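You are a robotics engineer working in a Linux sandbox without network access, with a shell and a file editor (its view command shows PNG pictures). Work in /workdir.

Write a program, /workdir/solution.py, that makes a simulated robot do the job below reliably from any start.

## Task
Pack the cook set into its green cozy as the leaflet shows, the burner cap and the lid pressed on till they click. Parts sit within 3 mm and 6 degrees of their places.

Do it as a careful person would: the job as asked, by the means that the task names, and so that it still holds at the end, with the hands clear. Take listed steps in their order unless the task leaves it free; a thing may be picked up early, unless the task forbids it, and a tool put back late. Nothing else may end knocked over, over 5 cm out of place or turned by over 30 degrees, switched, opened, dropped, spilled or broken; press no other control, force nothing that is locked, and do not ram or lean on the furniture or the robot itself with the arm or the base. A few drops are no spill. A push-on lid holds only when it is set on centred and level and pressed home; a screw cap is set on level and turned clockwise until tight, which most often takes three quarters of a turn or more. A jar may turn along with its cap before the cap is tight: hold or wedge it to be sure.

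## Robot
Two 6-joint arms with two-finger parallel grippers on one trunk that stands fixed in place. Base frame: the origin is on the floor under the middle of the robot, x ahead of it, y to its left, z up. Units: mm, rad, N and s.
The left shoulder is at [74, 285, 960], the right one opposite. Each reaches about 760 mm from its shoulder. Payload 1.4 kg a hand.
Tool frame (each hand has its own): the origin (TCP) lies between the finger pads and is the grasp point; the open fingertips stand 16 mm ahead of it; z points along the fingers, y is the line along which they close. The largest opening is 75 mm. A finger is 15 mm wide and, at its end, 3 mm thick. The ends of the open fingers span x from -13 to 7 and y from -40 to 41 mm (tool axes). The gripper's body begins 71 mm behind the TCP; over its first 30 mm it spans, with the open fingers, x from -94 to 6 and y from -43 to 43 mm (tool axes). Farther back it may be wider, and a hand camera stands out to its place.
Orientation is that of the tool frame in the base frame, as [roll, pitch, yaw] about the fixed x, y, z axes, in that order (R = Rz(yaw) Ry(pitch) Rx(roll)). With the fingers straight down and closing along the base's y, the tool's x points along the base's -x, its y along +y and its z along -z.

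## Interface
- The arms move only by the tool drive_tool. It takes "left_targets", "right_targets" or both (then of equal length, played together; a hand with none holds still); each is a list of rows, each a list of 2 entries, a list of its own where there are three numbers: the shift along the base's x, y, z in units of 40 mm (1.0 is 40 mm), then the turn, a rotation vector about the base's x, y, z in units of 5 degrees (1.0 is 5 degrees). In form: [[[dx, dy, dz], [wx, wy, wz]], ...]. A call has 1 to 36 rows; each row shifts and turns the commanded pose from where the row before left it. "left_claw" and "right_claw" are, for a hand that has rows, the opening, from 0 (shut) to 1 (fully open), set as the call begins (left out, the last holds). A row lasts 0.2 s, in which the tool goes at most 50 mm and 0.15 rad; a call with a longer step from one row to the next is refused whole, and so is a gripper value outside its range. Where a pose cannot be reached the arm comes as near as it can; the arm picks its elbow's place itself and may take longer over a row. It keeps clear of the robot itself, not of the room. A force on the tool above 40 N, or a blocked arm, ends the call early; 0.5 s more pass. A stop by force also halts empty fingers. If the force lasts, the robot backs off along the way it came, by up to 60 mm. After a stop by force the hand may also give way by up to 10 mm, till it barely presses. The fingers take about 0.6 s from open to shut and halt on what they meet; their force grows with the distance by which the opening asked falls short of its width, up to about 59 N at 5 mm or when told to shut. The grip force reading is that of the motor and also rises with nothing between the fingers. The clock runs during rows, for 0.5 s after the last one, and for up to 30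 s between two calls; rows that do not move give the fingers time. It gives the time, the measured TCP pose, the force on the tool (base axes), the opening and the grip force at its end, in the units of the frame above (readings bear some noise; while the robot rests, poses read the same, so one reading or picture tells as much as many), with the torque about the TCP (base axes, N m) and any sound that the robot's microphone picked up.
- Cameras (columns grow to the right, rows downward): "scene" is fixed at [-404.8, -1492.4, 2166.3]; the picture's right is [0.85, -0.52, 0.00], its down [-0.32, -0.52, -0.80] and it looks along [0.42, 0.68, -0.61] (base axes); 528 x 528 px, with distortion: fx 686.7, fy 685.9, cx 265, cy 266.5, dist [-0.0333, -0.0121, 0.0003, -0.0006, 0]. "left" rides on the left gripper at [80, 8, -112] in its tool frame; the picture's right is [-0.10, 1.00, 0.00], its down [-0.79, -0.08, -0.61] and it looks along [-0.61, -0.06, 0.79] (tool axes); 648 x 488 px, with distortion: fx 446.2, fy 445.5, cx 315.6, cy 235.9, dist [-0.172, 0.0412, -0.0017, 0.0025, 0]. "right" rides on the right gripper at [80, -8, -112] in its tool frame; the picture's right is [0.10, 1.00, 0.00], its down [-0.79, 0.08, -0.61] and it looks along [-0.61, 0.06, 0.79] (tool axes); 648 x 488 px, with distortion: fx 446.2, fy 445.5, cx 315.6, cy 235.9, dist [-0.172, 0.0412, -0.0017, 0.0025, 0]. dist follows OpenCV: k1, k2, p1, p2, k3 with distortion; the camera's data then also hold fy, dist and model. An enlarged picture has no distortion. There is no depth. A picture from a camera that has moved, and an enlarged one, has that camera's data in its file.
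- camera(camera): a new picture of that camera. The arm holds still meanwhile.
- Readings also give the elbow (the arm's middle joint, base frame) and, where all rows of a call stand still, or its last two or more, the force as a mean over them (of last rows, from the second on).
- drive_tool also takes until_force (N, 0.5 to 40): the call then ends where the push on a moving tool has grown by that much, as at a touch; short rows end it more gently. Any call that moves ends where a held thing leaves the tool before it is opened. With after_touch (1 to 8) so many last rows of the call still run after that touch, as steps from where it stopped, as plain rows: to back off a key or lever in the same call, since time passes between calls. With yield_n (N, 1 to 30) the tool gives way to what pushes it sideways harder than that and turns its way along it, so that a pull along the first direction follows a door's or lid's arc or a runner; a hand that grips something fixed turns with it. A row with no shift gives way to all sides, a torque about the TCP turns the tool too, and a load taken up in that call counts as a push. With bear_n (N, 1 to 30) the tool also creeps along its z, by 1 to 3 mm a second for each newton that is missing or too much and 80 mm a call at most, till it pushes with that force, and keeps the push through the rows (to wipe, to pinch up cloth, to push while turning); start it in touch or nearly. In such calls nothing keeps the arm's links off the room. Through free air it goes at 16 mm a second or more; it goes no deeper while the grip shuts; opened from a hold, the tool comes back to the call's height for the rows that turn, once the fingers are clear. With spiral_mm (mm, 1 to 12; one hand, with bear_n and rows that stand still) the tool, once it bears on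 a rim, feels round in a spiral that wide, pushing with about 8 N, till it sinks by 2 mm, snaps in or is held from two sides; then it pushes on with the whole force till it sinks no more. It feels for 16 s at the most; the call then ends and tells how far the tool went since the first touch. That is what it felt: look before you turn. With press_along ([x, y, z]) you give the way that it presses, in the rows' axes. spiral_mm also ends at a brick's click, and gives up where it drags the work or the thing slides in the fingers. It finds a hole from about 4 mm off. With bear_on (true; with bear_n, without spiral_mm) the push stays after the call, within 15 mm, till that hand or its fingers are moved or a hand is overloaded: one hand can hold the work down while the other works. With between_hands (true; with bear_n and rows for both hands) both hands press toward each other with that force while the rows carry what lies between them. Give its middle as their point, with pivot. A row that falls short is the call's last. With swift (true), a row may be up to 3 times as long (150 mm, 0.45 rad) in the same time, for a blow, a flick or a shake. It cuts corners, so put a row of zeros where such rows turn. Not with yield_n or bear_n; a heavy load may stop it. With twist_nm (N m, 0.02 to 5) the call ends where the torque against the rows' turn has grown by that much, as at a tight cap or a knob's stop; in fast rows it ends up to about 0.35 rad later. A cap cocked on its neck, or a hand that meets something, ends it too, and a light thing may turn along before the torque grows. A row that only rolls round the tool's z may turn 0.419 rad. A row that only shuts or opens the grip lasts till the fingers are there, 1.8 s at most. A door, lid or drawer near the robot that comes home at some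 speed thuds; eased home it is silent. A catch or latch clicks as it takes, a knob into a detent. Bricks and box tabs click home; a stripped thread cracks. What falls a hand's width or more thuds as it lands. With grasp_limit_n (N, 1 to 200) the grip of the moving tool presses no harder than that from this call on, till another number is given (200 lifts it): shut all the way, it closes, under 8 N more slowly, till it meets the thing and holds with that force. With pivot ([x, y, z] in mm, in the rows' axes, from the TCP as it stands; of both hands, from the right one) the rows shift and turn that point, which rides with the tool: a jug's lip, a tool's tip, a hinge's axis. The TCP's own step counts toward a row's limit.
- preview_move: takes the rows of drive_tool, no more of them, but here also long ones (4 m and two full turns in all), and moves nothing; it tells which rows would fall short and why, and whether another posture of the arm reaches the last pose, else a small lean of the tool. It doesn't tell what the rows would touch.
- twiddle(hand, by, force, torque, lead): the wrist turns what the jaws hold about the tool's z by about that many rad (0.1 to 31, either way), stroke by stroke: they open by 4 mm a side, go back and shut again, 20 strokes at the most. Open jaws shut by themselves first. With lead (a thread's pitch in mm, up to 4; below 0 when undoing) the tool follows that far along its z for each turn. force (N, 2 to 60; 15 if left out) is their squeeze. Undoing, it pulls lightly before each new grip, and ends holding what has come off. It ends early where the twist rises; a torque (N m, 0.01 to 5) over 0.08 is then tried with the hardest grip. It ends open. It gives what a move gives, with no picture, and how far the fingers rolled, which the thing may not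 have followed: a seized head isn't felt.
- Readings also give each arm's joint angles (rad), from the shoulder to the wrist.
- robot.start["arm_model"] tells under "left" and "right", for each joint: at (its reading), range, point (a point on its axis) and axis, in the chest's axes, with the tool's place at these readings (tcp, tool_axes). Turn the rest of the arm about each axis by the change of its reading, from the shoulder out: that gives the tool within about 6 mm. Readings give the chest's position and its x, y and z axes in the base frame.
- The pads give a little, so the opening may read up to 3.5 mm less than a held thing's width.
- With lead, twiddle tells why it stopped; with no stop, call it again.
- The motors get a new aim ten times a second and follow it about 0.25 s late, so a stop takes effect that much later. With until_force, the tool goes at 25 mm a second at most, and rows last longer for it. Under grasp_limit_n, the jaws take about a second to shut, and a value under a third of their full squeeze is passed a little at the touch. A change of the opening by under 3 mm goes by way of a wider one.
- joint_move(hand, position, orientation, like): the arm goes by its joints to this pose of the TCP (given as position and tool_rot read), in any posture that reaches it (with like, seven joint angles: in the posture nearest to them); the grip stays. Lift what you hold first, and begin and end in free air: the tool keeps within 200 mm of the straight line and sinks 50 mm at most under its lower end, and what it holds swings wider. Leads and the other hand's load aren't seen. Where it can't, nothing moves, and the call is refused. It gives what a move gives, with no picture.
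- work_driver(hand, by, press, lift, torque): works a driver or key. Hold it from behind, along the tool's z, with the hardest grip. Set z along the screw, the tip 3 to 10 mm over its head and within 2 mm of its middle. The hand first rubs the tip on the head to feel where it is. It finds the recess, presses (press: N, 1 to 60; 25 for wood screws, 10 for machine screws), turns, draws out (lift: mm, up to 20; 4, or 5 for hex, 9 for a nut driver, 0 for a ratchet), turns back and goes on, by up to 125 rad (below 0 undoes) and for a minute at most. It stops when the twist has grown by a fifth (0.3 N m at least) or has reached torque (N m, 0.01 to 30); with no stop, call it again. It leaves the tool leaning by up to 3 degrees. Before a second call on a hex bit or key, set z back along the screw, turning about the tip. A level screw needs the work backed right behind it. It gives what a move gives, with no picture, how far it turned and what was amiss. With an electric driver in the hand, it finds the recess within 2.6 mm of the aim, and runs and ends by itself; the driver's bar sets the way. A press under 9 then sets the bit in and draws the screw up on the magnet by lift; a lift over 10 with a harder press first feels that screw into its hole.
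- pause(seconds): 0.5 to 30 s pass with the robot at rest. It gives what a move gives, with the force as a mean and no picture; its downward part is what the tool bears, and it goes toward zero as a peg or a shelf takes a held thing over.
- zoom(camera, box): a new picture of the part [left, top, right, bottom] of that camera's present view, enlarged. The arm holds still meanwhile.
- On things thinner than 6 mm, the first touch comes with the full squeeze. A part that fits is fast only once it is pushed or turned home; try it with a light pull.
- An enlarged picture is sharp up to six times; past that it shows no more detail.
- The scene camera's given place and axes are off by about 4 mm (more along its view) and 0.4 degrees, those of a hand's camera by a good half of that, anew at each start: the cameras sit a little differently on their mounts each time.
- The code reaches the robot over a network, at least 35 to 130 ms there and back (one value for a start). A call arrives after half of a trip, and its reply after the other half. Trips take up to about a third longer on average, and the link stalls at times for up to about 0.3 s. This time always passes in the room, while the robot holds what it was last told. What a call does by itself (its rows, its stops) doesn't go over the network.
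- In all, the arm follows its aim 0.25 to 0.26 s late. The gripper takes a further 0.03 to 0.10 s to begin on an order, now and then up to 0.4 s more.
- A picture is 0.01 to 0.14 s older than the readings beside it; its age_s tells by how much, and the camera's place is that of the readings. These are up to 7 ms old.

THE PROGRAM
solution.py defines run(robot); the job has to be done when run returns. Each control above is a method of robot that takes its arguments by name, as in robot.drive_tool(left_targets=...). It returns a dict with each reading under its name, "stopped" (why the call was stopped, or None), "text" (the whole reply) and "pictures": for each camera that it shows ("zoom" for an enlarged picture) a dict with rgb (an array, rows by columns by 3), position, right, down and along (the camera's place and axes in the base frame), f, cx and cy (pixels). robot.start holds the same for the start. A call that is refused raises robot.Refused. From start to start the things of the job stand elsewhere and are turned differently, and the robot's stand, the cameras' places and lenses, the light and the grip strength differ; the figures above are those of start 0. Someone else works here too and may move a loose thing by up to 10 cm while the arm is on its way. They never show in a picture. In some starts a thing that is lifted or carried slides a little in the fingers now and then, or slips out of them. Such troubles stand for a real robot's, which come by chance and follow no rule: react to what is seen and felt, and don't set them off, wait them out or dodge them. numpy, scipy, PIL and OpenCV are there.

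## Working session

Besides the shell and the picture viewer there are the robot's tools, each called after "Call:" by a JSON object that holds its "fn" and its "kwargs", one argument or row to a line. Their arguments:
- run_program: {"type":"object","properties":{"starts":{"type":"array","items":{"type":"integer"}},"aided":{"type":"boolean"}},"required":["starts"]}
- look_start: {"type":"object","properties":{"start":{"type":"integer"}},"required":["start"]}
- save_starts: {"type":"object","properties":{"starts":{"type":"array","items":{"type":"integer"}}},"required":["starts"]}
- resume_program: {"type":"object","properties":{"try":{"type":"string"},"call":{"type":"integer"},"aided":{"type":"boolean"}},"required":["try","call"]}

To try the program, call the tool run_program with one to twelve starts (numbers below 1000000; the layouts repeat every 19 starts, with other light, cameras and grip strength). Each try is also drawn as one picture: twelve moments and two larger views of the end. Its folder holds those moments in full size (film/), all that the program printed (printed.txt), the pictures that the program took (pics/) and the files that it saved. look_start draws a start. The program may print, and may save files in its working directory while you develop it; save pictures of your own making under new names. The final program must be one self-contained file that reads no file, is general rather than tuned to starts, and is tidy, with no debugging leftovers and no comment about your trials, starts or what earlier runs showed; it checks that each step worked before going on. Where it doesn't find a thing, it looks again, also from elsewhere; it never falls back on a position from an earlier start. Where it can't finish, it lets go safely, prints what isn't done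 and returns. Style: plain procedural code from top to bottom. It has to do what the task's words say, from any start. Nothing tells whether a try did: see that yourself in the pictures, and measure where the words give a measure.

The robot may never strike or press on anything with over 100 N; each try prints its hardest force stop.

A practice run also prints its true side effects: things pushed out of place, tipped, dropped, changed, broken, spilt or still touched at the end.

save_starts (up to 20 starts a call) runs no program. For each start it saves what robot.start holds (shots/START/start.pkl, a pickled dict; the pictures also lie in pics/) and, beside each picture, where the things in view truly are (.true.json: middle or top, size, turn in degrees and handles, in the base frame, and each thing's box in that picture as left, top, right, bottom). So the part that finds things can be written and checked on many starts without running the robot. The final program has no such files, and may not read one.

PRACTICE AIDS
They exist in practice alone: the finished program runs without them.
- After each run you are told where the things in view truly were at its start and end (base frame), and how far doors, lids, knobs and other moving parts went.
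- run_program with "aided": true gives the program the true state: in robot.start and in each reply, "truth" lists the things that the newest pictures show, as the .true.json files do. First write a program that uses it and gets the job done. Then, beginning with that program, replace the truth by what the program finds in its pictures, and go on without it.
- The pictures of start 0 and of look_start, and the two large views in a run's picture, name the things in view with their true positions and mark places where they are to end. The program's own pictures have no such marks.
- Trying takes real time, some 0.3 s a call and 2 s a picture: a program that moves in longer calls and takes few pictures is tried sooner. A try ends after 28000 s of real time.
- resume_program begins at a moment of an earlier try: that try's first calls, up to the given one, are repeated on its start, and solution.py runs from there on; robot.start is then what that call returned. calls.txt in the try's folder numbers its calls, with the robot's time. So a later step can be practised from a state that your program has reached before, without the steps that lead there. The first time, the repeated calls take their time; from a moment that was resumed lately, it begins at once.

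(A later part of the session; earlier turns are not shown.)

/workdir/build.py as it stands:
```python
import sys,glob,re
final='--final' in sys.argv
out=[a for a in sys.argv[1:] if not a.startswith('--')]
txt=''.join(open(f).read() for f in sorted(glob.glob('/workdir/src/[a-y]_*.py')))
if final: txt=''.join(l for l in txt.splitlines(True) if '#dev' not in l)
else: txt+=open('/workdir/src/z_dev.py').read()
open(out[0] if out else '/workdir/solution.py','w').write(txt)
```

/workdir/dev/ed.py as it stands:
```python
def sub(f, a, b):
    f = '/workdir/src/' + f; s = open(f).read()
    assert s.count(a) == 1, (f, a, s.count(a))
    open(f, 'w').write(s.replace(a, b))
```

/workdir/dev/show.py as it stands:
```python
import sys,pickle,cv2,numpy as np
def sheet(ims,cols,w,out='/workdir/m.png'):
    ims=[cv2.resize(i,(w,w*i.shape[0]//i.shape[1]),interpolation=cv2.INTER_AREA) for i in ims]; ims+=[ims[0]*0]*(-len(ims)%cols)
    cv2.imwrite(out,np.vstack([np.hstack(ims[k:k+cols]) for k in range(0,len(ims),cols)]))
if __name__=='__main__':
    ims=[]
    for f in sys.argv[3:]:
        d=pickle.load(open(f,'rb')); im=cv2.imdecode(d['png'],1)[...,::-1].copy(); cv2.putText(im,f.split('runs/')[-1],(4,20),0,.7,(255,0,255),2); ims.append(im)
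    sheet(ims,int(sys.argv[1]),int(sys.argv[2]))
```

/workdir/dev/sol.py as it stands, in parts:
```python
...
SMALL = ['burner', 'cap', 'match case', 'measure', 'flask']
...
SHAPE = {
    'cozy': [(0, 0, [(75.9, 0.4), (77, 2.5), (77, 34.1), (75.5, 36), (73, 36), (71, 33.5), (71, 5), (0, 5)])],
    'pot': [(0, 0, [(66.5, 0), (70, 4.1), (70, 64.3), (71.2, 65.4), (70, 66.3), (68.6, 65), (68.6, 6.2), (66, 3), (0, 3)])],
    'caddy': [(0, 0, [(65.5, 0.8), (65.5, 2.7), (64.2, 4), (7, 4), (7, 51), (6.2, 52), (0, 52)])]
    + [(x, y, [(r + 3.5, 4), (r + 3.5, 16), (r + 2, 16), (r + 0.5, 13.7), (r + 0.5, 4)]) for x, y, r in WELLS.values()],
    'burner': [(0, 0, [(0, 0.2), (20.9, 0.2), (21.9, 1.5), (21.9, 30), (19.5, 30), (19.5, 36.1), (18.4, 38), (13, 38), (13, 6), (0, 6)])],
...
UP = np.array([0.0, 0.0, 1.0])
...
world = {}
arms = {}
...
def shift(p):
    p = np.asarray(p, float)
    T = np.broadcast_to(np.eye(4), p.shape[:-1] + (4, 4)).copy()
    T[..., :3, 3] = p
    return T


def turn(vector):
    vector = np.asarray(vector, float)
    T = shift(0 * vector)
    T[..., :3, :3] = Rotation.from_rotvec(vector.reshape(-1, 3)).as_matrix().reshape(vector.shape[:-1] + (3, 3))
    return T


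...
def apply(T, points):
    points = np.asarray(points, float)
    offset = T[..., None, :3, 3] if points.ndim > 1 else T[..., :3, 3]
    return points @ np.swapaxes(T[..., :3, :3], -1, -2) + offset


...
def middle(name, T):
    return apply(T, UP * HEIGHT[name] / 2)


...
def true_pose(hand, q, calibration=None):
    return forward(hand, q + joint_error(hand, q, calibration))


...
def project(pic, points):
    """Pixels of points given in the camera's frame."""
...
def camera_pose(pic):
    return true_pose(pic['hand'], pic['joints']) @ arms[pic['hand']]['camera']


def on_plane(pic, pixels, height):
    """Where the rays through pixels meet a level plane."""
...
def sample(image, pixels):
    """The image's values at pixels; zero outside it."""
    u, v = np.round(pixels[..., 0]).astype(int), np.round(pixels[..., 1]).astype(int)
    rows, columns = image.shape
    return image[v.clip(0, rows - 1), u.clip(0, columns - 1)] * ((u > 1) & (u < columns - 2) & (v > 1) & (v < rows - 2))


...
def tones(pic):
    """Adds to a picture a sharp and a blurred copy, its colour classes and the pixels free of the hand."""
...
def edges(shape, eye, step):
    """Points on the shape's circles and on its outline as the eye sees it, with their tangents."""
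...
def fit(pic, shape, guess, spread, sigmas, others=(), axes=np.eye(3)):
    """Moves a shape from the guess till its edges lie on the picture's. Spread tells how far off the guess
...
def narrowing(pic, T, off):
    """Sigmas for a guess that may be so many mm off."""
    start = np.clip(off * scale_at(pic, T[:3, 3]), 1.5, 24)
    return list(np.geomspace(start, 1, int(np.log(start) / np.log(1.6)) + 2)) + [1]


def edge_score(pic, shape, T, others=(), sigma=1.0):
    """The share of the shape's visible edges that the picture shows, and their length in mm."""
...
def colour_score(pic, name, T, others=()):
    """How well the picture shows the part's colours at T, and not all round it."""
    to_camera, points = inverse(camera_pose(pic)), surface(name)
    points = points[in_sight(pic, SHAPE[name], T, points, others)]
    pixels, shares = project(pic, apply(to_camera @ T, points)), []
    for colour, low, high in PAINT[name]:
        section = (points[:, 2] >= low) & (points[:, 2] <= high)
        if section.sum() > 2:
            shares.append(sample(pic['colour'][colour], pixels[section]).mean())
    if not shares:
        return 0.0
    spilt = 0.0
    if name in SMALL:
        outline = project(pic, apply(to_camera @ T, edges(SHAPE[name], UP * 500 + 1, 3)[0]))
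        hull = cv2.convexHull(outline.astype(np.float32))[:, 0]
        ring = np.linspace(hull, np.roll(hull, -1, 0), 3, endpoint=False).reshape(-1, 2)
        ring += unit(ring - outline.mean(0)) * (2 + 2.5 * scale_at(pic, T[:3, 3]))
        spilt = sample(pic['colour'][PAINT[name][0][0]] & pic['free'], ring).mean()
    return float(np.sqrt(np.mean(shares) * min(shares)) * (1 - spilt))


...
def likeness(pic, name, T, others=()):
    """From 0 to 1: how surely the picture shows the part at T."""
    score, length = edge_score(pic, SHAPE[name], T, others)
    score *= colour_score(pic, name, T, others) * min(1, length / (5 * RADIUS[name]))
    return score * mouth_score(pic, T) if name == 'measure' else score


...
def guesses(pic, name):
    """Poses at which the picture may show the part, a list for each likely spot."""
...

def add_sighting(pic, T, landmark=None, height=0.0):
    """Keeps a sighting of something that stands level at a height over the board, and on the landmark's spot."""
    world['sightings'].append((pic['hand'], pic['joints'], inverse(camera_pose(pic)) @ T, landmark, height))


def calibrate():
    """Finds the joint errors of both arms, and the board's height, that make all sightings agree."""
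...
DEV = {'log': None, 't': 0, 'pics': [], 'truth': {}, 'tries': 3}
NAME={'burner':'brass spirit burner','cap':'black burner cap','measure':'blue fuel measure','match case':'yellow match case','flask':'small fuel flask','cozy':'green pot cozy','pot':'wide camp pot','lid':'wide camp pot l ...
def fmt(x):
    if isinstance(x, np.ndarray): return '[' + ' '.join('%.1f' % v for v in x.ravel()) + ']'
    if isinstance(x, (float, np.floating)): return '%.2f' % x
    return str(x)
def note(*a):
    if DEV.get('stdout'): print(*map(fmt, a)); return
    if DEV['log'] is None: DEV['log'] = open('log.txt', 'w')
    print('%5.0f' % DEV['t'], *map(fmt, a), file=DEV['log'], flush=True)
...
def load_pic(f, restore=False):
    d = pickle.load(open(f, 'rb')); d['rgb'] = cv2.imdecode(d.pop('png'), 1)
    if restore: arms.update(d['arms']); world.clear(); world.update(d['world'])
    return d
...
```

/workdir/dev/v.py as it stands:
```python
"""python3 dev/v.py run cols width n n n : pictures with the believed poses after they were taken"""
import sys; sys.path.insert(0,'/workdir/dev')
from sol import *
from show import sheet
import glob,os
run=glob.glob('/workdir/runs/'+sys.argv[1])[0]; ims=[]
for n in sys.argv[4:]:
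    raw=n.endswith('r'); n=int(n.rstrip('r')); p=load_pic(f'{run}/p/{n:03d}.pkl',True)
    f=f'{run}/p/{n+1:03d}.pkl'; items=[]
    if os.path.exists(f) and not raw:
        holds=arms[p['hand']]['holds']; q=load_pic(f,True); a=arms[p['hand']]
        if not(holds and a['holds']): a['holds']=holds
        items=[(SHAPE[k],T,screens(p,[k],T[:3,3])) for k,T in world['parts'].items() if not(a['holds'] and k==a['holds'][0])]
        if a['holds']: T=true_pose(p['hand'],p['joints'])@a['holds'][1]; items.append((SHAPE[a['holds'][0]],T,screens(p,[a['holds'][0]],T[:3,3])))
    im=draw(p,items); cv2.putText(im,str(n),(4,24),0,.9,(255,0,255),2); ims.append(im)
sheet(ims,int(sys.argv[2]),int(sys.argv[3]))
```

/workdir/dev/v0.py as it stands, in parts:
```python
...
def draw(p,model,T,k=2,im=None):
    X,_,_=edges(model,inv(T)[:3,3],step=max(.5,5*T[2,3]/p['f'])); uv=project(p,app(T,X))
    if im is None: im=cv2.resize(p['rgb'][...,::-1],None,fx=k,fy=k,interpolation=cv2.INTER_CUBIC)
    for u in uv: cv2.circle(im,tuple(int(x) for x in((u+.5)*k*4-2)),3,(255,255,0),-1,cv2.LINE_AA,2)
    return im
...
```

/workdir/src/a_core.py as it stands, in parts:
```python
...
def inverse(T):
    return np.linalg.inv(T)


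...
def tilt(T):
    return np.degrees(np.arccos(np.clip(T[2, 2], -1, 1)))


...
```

View /workdir/m.png

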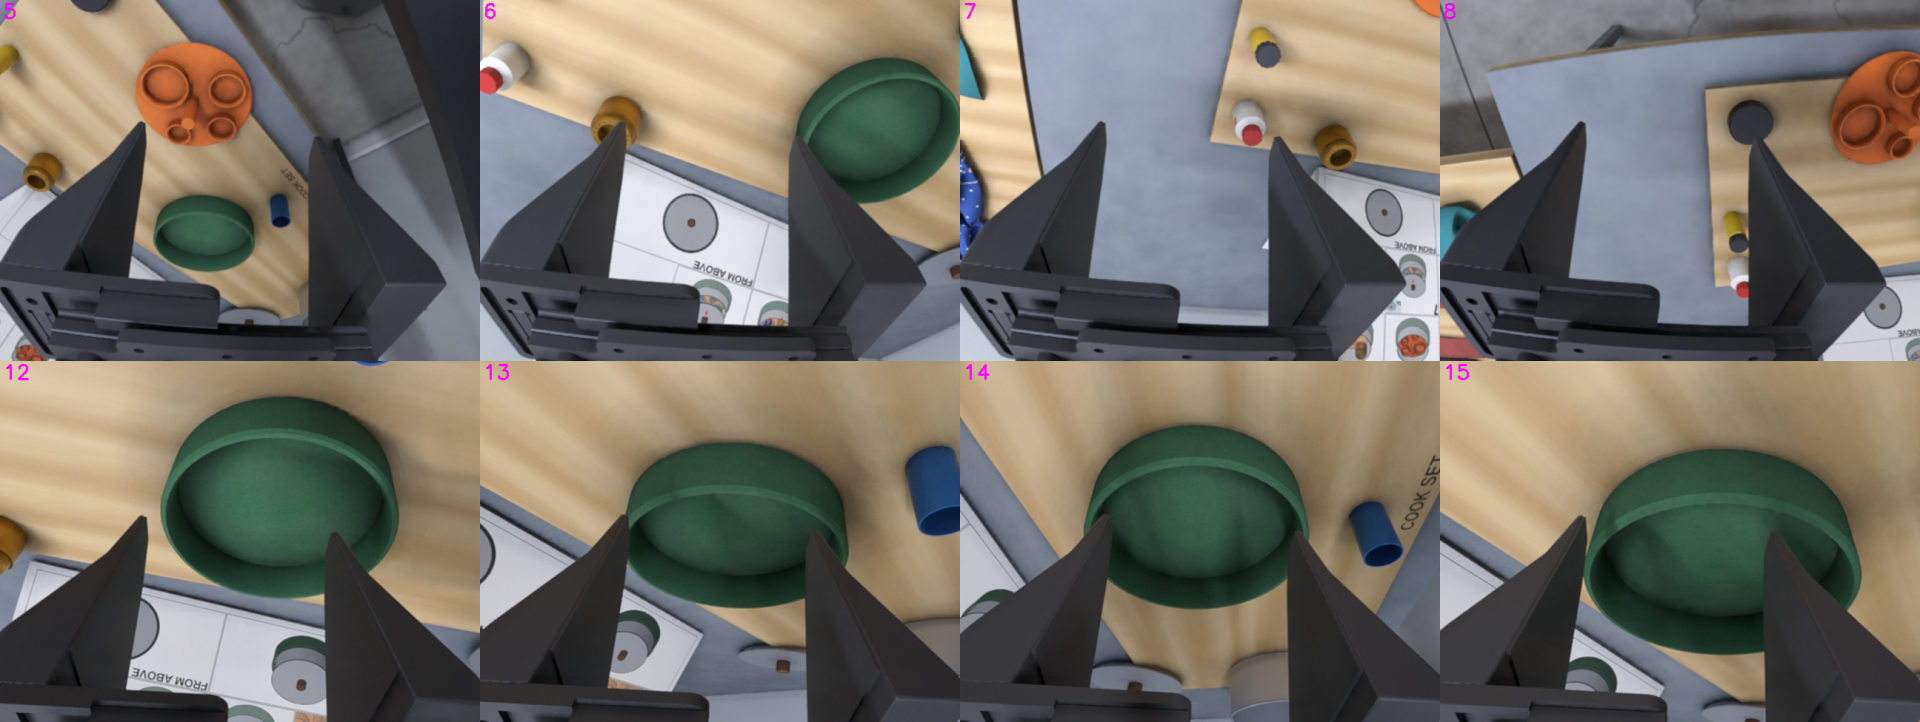

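```bash
cd /workdir && ls runs | tr '\n' ' '; cat > dev/c4.py <<'EOF'
import sys,glob,os; sys.path.insert(0,'/workdir/dev')
from sol import *
DEV['stdout']=1
LOOSE=(40,40,40,10,10,10)
def sight_cozy(pic):
    shape, rng = SHAPE['cozy'], np.random.default_rng(0)
    def fitted(guess, off):
        T = fit(pic, shape, guess, LOOSE, narrowing(pic, guess, off))
        return likeness(pic, 'cozy', T), T
    tried = [fitted(T, 8) for T, in guesses(pic, 'cozy') if colour_score(pic, 'cozy', T) > 0.5]
    first=max([0]+[s for s,_ in tried])
    for _ in range(10 if tried else 0):
        T = max(tried, key=lambda item: item[0])[1]
        centre = middle('cozy', T)
        tried.append(fitted(shift(centre + rng.normal(0, 3, 3)) @ turn(rng.normal(0, 0.05, 3)) @ shift(-centre) @ T, 3))
    return (*max(tried, key=lambda item: item[0], default=(0.0, None)), first)
for run in sys.argv[1:]:
    fs=sorted(glob.glob(f'/workdir/runs/{run}/p/*.pkl'))[:14]
    load_pic(fs[-1],True)
    for a in arms.values(): a['calibration']=np.zeros(12); a.setdefault('mask margin',2.0)
    world['top']=749.; world['sightings']=[]; world.pop('leaflet',None)
    out=[]; t0=time.time(); truth=None
    for f in fs:
        p=load_pic(f); s,T,first=sight_cozy(p); out.append('%s%.2f/%.2f'%(p['hand'][0],first,s))
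        truth=p['truth'].get(NAME['cozy'],truth)
        if s>0.6: add_sighting(p,T,'cozy')
    print(run,*out,'%.0fs'%(time.time()-t0)); calibrate()
    print('   ',*[fmt((true_pose(h,q)@arms[h]['camera']@S)[:3,3]-(np.array(truth['centre'])-UP*18 if truth else 0)) for h,q,S,*_ in world['sightings']])
EOF
export OMP_NUM_THREADS=1; (python3 dev/c4.py 021_start10 021_start4 021_start12 > /tmp/a.txt 2>&1 &  python3 dev/c4.py 021_start15 018_start6 010_start0 > /tmp/b.txt 2>&1; wait); cat /tmp/a.txt /tmp/b.txt
```

```text
002_start2 004_start13 005_start2 006_start12 006_start4 006_start6 007_start1 008_start2 008_start4 009_start2 009_start4 009_start6 010_start0 010_start11 010_start14 010_start16 010_start17 010_start18 010_start2 010_start5 010_start7 010_start9 011_start12 011_start15 012_start12 012_start15 013_start15 014_start12 014_start15 015_start12 015_start15 016_start15 017_start12 017_start15 018_start12 018_start15 018_start6 019_start12 019_start15 020_start12 020_start15 021_start10 021_start12 021_start15 021_start4 021_start10 l0.69/0.70 l0.59/0.62 l0.76/0.76 l0.68/0.76 r0.56/0.59 r0.51/0.54 r0.00/0.00 r0.00/0.00 l0.77/0.78 l0.75/0.76 l0.78/0.78 r0.47/0.48 r0.47/0.49 r0.42/0.48 11s
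calib 7 top 748.36 rms 14.26 [-0.4 -1.6 0.6 0.0 -1.7 -3.5 -0.0 0.2 0.1 0.2 0.0 0.0] [0.0 0.0 0.0 0.0 0.0 0.0 0.0 0.0 0.0 0.0 0.0 0.0]
    [-4.7 2.7 0.7] [-2.6 8.1 -21.7] [-3.2 2.0 -2.4] [-1.3 1.9 -6.6] [-4.7 0.1 0.9] [-4.4 0.1 0.6] [-4.2 0.2 1.4]
021_start4 l0.69/0.71 l0.42/0.60 l0.64/0.66 l0.65/0.76 r0.67/0.67 r0.60/0.72 r0.00/0.00 r0.00/0.00 l0.60/0.76 l0.73/0.73 l0.75/0.76 r0.71/0.72 r0.72/0.72 r0.50/0.69 9s
calib 12 top 762.29 rms 10.81 [1.5 -1.1 -3.6 2.8 -0.5 -2.8 -0.0 0.3 -0.1 2.3 0.1 -0.0] [-0.5 -1.3 -1.5 4.8 3.0 0.2 0.0 0.2 0.0 0.8 -0.3 0.0]
    [-5.4 -10.8 16.1] [9.6 -7.6 -48.0] [1.1 -35.1 -24.2] [-4.9 -11.7 14.1] [-1.6 -13.1 13.4] [-0.4 -12.8 12.9] [-1.5 -11.6 16.3] [-1.2 -11.5 13.4] [-0.4 -10.5 15.8] [-2.9 -10.4 13.7] [-0.1 -11.6 12.9] [-0.7 -13.0 13.3]
021_start12 l0.63/0.64 l0.63/0.63 l0.67/0.70 l0.68/0.69 r0.64/0.65 r0.66/0.67 r0.00/0.00 r0.00/0.00 l0.57/0.77 l0.72/0.73 l0.73/0.73 r0.75/0.77 r0.72/0.72 r0.72/0.74 8s
calib 12 top 751.52 rms 9.04 [-0.1 0.0 -1.3 2.7 1.4 0.6 0.0 0.1 -0.1 1.3 0.1 -0.0] [0.3 -0.7 0.0 0.5 -0.4 0.9 0.0 0.1 0.0 0.4 -0.1 -0.0]
    [-7.0 3.9 4.6] [-2.3 8.4 -21.4] [-4.2 -1.4 -6.9] [-4.5 5.2 2.1] [-5.8 1.9 2.6] [-4.3 2.1 2.1] [-4.7 2.5 5.0] [-4.8 4.2 3.7] [-6.5 2.8 5.0] [-6.1 5.1 2.8] [-4.1 3.1 2.7] [-4.2 3.1 2.5]
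021_start15 l0.65/0.66 l0.68/0.69 l0.00/0.00 l0.00/0.00 r0.68/0.70 r0.67/0.67 r0.70/0.70 r0.66/0.71 l0.72/0.73 l0.55/0.72 l0.71/0.71 r0.80/0.80 r0.74/0.76 r0.72/0.74 10s
calib 12 top 749.30 rms 0.66 [-0.1 -1.5 1.2 0.4 -0.6 -0.8 -0.0 0.2 0.1 0.1 0.3 -0.0] [-0.6 -1.2 0.0 1.9 -1.2 -0.9 -0.0 0.3 0.1 0.5 -0.0 -0.0]
    [-8.4 -1.2 -0.4] [-8.2 1.0 -0.6] [-7.7 1.9 2.5] [-8.1 -1.8 0.3] [-8.4 -2.0 -2.4] [-7.0 -0.7 -2.6] [-9.1 -1.1 0.1] [-8.7 -1.0 0.5] [-7.3 -1.8 1.2] [-9.6 0.5 0.7] [-8.6 -1.1 1.3] [-8.3 -0.3 0.7]
Traceback (most recent call last):
  File "/workdir/dev/c4.py", line 19, in <module>
    load_pic(fs[-1],True)
             ~~^^^^
IndexError: list index out of range
```

```bash
cd /workdir && cat > dev/c5.py <<'EOF'
import sys,glob,os; sys.path.insert(0,'/workdir/dev')
from show import sheet
a=sys.argv[1:]; sys.argv=sys.argv[:1]
from c4 import *
ims=[]
for s in a:
    run,n=s.split(':'); fs=sorted(glob.glob(f'/workdir/runs/{run}/p/*.pkl'))[:14]
    load_pic(fs[-1],True); world['top']=749.; world.pop('leaflet',None)
    p=load_pic(fs[int(n)-1]); sc,T,_=sight_cozy(p); note(s,sc,edge_score(p,SHAPE['cozy'],T),colour_score(p,'cozy',T),T[:3,3],tilt(T), (inverse(arms[p['hand']]['mount'])@arms[p['hand']]['camera'])[:3,3])
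    ims.append(draw(p,[(SHAPE['cozy'],T)],2))
sheet(ims,2,900)
EOF
OMP_NUM_THREADS=1 python3 dev/c5.py 021_start10:12 021_start10:13 021_start10:2 021_start4:2
```

```text
021_start10:12 0.48 (0.48218236043933493, np.float64(2093.609723020258)) 1.00 [521.4 112.9 732.8] 3.91 [2.6 0.8 1.9]
021_start10:13 0.49 (0.4982898019307009, np.float64(1895.1985896093972)) 0.99 [517.2 116.8 742.1] 4.03 [2.6 0.8 1.9]
021_start10:2 0.62 (0.6239124100510108, np.float64(1321.3329620149357)) 0.99 [506.8 89.9 726.7] 35.31 [-2.7 1.7 -2.7]
021_start4:2 0.60 (0.6023685498940198, np.float64(640.5348917282829)) 1.00 [466.7 131.4 686.0] 23.38 [1.0 3.1 -2.6]
```

View /workdir/m.png

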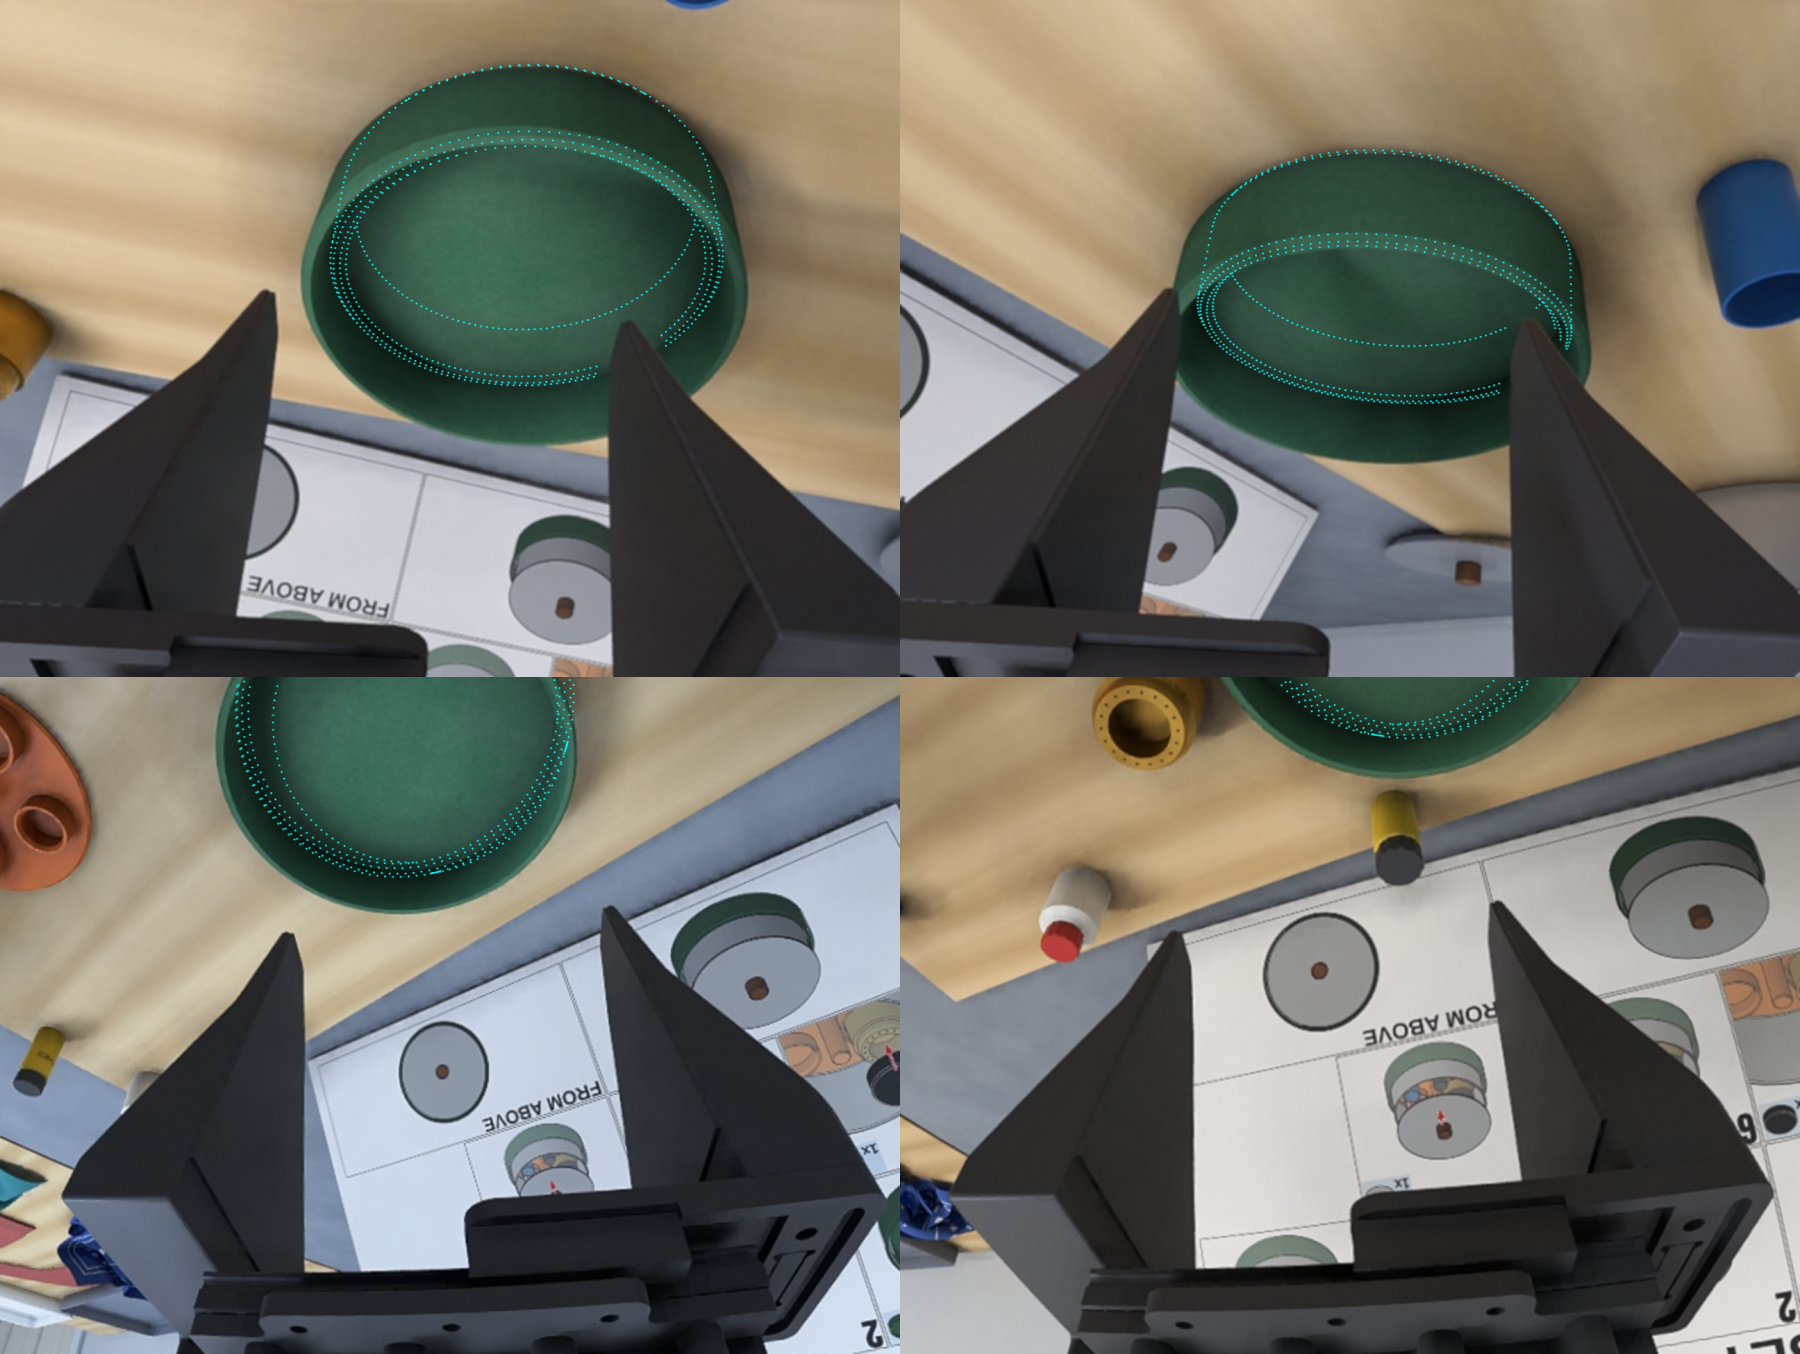

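```bash
cd /workdir && python3 - <<'EOF'
import sys; sys.path.insert(0,'dev')
from ed import sub
sub('f_find.py', '''def add_sighting(pic, T, landmark=None, height=0.0):''', '''def sight_cozy(pic):
    """The cozy's pose as this picture alone shows it, whatever the arm's errors: first by the border of the
    largest green patch, then by its edges. None if it isn't well in view."""
    green = cv2.morphologyEx((tones(pic)['colour']['green'] & pic['free']).astype(np.uint8), cv2.MORPH_OPEN, np.ones((3, 3)))
    patch = max(cv2.findContours(green, cv2.RETR_EXTERNAL, cv2.CHAIN_APPROX_NONE)[0], key=cv2.contourArea, default=[])
    if len(patch) < 150:
        return None
    border = patch[::3, 0].astype(float)
    guess = shift(on_plane(pic, [border.mean(0)], world['top'] + 20)[0] - UP * 20)
    border = border[sample(cv2.erode(pic['free'].astype(np.uint8), np.ones((9, 9))), border) > 0]
    rims, to_camera = edges(SHAPE['cozy'], UP * 500 + 1, 6)[0], inverse(camera_pose(pic))
    directions = np.exp(1j * np.radians(np.arange(0, 360, 4)))
    directions = np.c_[directions.real, directions.imag].T

    def placed(x):
        return guess @ shift(x[:3]) @ turn(np.radians([x[3], x[4], 0]))

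    def outside(x):
        extent = (project(pic, apply(to_camera @ placed(x), rims)) @ directions).max(0)
        return np.r_[(border @ directions - extent).max(1), x / [40, 40, 30, 2, 2]]

    if len(border) < 0.55 * len(patch) / 3:
        return None
    T = placed(least_squares(outside, np.zeros(5), loss='soft_l1', x_scale=5, max_nfev=40).x)
    T = fit(pic, SHAPE['cozy'], T, (10, 10, 10, 5, 5, 5), narrowing(pic, T, 2))
    shown = sample(pic['free'], project(pic, apply(to_camera @ T, rims))).mean()
    note('  sight', pic['hand'], pic.get('n'), likeness(pic, 'cozy', T), shown, T[:3, 3], tilt(T))  #dev
    return T if shown > 0.75 and likeness(pic, 'cozy', T) > 0.55 else None


def add_sighting(pic, T, landmark=None, height=0.0):''')
sub('e_fit.py', "    if name in SMALL:\n        outline =", "    if name in SMALL or name == 'cozy':\n        outline =")
EOF
python3 build.py dev/sol.py; cat > dev/c4.py <<'EOF'
import sys,glob,os; sys.path.insert(0,'/workdir/dev')
from sol import *
DEV['stdout']=1
for run in sys.argv[1:]:
    fs=sorted(glob.glob(f'/workdir/runs/{run}/p/*.pkl'))[:14]
    if not fs: print(run,'empty'); continue
    load_pic(fs[-1],True)
    for a in arms.values(): a['calibration']=np.zeros(12); a.setdefault('mask margin',2.0)
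    world['top']=749.; world['sightings']=[]; world.pop('leaflet',None)
    t0=time.time(); truth=None
    for f in fs:
        p=load_pic(f); T=sight_cozy(p)
        truth=p['truth'].get(NAME['cozy'],truth)
        if T is not None: add_sighting(p,T,'cozy')
    print(run,'%.0fs'%(time.time()-t0)); calibrate()
    print('   ',*[h[0]+fmt((true_pose(h,q)@arms[h]['camera']@S)[:3,3]-(np.array(truth['centre'])-UP*18 if truth else 0)) for h,q,S,*_ in world['sightings']])
EOF
for d in runs/*/p; do echo -n "$d:$(ls $d | wc -l) "; done; echo
export OMP_NUM_THREADS=1; (python3 dev/c4.py 021_start10 021_start4 > /tmp/a.txt 2>&1 &  python3 dev/c4.py 021_start15 021_start12 > /tmp/b.txt 2>&1; wait); cat /tmp/a.txt; grep -v sight /tmp/b.txt
```

```text
runs/010_start0/p:30 runs/010_start11/p:30 runs/010_start14/p:30 runs/010_start16/p:30 runs/010_start17/p:30 runs/010_start18/p:30 runs/010_start2/p:30 runs/010_start5/p:30 runs/010_start7/p:30 runs/010_start9/p:30 runs/011_start12/p:129 runs/011_start15/p:145 runs/013_start15/p:40 runs/015_start12/p:112 runs/015_start15/p:162 runs/017_start12/p:120 runs/017_start15/p:172 runs/019_start12/p:77 runs/019_start15/p:82 runs/020_start12/p:77 runs/020_start15/p:122 runs/021_start10/p:191 runs/021_start12/p:111 runs/021_start15/p:122 runs/021_start4/p:78 
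  sight left 1 0.69 0.76 [507.1 98.7 750.0] 0.89
  sight left 2 0.76 0.68 [505.3 84.3 749.2] 1.11
  sight right 5 0.63 0.94 [524.4 92.5 785.3] 4.88
  sight right 6 0.68 0.73 [530.1 97.6 766.4] 5.62
  sight left 9 0.78 0.92 [503.9 83.3 748.3] 1.08
  sight left 10 0.76 0.91 [505.7 82.3 748.9] 0.16
  sight left 11 0.77 0.93 [506.4 82.5 750.8] 0.99
  sight right 12 0.68 0.91 [508.1 109.3 766.9] 6.85
  sight right 13 0.70 0.79 [507.0 99.3 772.8] 6.18
  sight right 14 0.64 0.80 [513.4 100.7 765.7] 5.39
021_start10 1s
calib 8 top 748.74 rms 0.49 [0.6 -1.9 1.8 -0.8 -1.5 -4.0 -0.0 0.2 0.0 -0.1 0.0 -0.0] [-1.0 2.2 -1.7 5.6 0.6 -3.4 0.0 -0.0 -0.1 0.0 -0.4 -0.0]
    l[-8.1 -4.8 -1.1] r[-10.5 -9.6 2.4] l[-8.3 -6.3 -0.4] l[-8.6 -5.9 -0.5] l[-8.0 -6.2 0.4] r[-9.9 -4.1 0.3] r[-8.8 -6.8 -0.2] r[-8.0 -6.7 -1.3]
  sight left 1 0.68 0.89 [448.6 141.5 744.2] 1.81
  sight left 4 0.76 0.66 [453.1 135.4 740.8] 1.90
  sight right 5 0.66 0.82 [453.9 154.0 771.9] 3.69
  sight right 6 0.71 0.50 [461.7 147.1 766.3] 4.34
  sight left 9 0.76 0.89 [450.1 134.7 748.6] 2.04
  sight left 10 0.74 0.92 [451.8 133.9 745.7] 1.30
  sight left 11 0.75 0.91 [451.5 135.4 748.0] 1.22
  sight right 12 0.71 0.94 [447.9 150.4 754.3] 4.32
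  sight right 13 0.72 0.88 [450.3 146.0 760.5] 4.23
  sight right 14 0.68 0.91 [453.9 146.2 759.1] 4.49
021_start4 1s
calib 8 top 748.13 rms 0.48 [1.0 -1.1 0.9 -1.8 -0.4 -1.9 0.0 0.1 0.0 0.2 -0.0 -0.0] [-0.2 1.2 -1.1 3.1 2.9 0.0 0.0 -0.0 -0.0 0.3 -0.5 0.0]
    l[-0.6 -7.3 -1.8] r[-1.3 -7.0 -0.5] l[-1.1 -6.7 -0.4] l[-1.1 -6.6 -0.9] l[-0.1 -5.6 -0.9] r[-3.0 -5.2 -1.2] r[-0.7 -7.1 -0.4] r[-0.3 -8.0 -1.2]
021_start15 1s
calib 8 top 749.84 rms 0.46 [-0.1 -1.1 1.1 0.5 -0.6 -0.7 0.0 0.1 0.1 0.0 0.3 0.0] [-0.4 0.1 0.3 2.0 -0.7 0.3 0.0 0.0 0.0 0.2 -0.0 -0.0]
    l[-8.0 1.2 -0.1] r[-6.9 -1.7 0.1] l[-8.9 -0.9 0.7] l[-8.3 -1.0 0.7] l[-7.1 -1.6 1.9] r[-9.1 0.6 1.3] r[-8.2 -0.9 0.9] r[-8.3 -0.5 1.0]
021_start12 1s
calib 8 top 747.67 rms 0.39 [0.1 0.4 0.1 0.8 2.0 0.7 -0.0 -0.0 0.0 0.2 0.1 -0.0] [0.1 0.0 0.1 0.2 -0.4 0.6 0.0 0.1 0.0 0.3 -0.1 -0.0]
    l[-2.8 3.4 -0.8] r[-5.1 1.8 -0.9] l[-2.4 2.3 -1.2] l[-2.7 4.0 -1.4] l[-4.4 2.7 -1.4] r[-4.4 4.3 -1.3] r[-2.4 2.3 -1.1] r[-2.5 2.4 -1.6]
```

```bash
cd /workdir && awk '$1>=477' runs/021_start4/log.txt | cut -c1-150; awk '$1>=324 && $1<=360' runs/021_start15/log.txt | cut -c1-150; python3 dev/v.py 021_start4 3 640 67 69r 70r >/dev/null; mv m.png m2.png; python3 dev/v.py 021_start15 3 640 48 50 51; python3 -c "
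import cv2,numpy as np
cv2.imwrite('m.png',np.vstack([cv2.imread('m2.png'),cv2.imread('m.png')]))"
```

```text
  477 inspect left 65 0.83 TRUE pot-cozy [1.0 0.0] est [0.0 0.0]
  477 seated? cap 66 0.68 miss [-0.1 0.4 -0.2] 0.80 yaw 21.7 TRUE [0.0 0.0 0.2] t0
  482 confirm match case left 67 0.57 [4.3 -0.3 1.7] tilt 0.1/0 
  482 PLAN match case left True g1 lean 20 cost 1.1 (pick 0.7 put 0.3)
  489   approach 69 0.54 moved [-1.1 -0.3 0.7] [0.0 0.7 -0.0]
  492   settle [1.5 -0.0 0.6] droop [-1.4 8.2 -17.7 10.9 -2.7 -2.3]
  492   approach 70 0.11 moved [0.5 0.5 -0.0] [-0.0 0.1 0.0]
  497 confirm match case left 71 0.55 [4.1 -0.5 2.1] tilt 0.4/0 
  497 PLAN match case left True g1 lean 20 cost 1.1 (pick 0.7 put 0.3)
  505   approach 73 0.52 moved [-0.2 0.6 -0.1] [0.0 0.2 0.0]
  508   settle [0.5 -0.2 4.0] droop [-1.1 2.2 -16.2 11.4 -1.8 -2.1]
  511   settle [-0.9 -0.3 -1.5] droop [-0.7 4.5 -18.4 13.8 -2.2 -2.1]
  511   approach 74 0.20 moved [-0.6 0.0 0.9] [0.0 0.5 -0.0]
  516 confirm match case left 75 0.57 [4.3 -0.5 1.8] tilt 0.2/0 
  516 PLAN match case left True g1 lean 20 cost 1.1 (pick 0.7 put 0.3)
  522   approach 77 0.51 moved [-0.3 1.1 0.5] [-0.0 0.5 0.0]
  526   settle [0.5 -0.1 1.1] droop [-0.5 4.9 -22.0 16.2 -1.0 -0.4]
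  526   approach 78 0.12 moved [-0.5 -0.3 0.8] [0.2 0.4 -0.0]
  528 route right room -38
  324 confirm burner right 48 0.74 [-9.6 -2.4 -0.8] tilt 0.5/0 
  324 PLAN burner right True g1 lean 35 cost 1.2 (pick 0.8 put 0.4)
  332   approach 50 0.00 moved [0.8 -1.3 1.4] [-1.0 1.1 -0.0]
  338 confirm burner right 51 0.52 [-12.4 -3.7 2.8] tilt 91.5/0 
  338 PLAN burner right False g0 lean 100 cost 14.6 (pick 3.9 put 1.8)
  348   approach 53 0.42 moved [5.8 4.1 -6.8] [0.1 -0.2 -7.1]
  352   settle [0.4 -0.5 2.6] droop [-1.0 1.9 -10.9 10.2 -1.2 -0.8]
  352   approach 54 0.42 moved [-1.7 0.2 2.6] [0.9 -1.8 -1.9]
  356     lag [-0.4 -1.3 1.5]
  357   grip width 44.30 off [0.2 1.9 4.3]
  359   held 55 0.34 0.38 moved [-4.3 3.2 -2.1] [0.7 20.2 6.1]
  359 LOST burner 44.30
```

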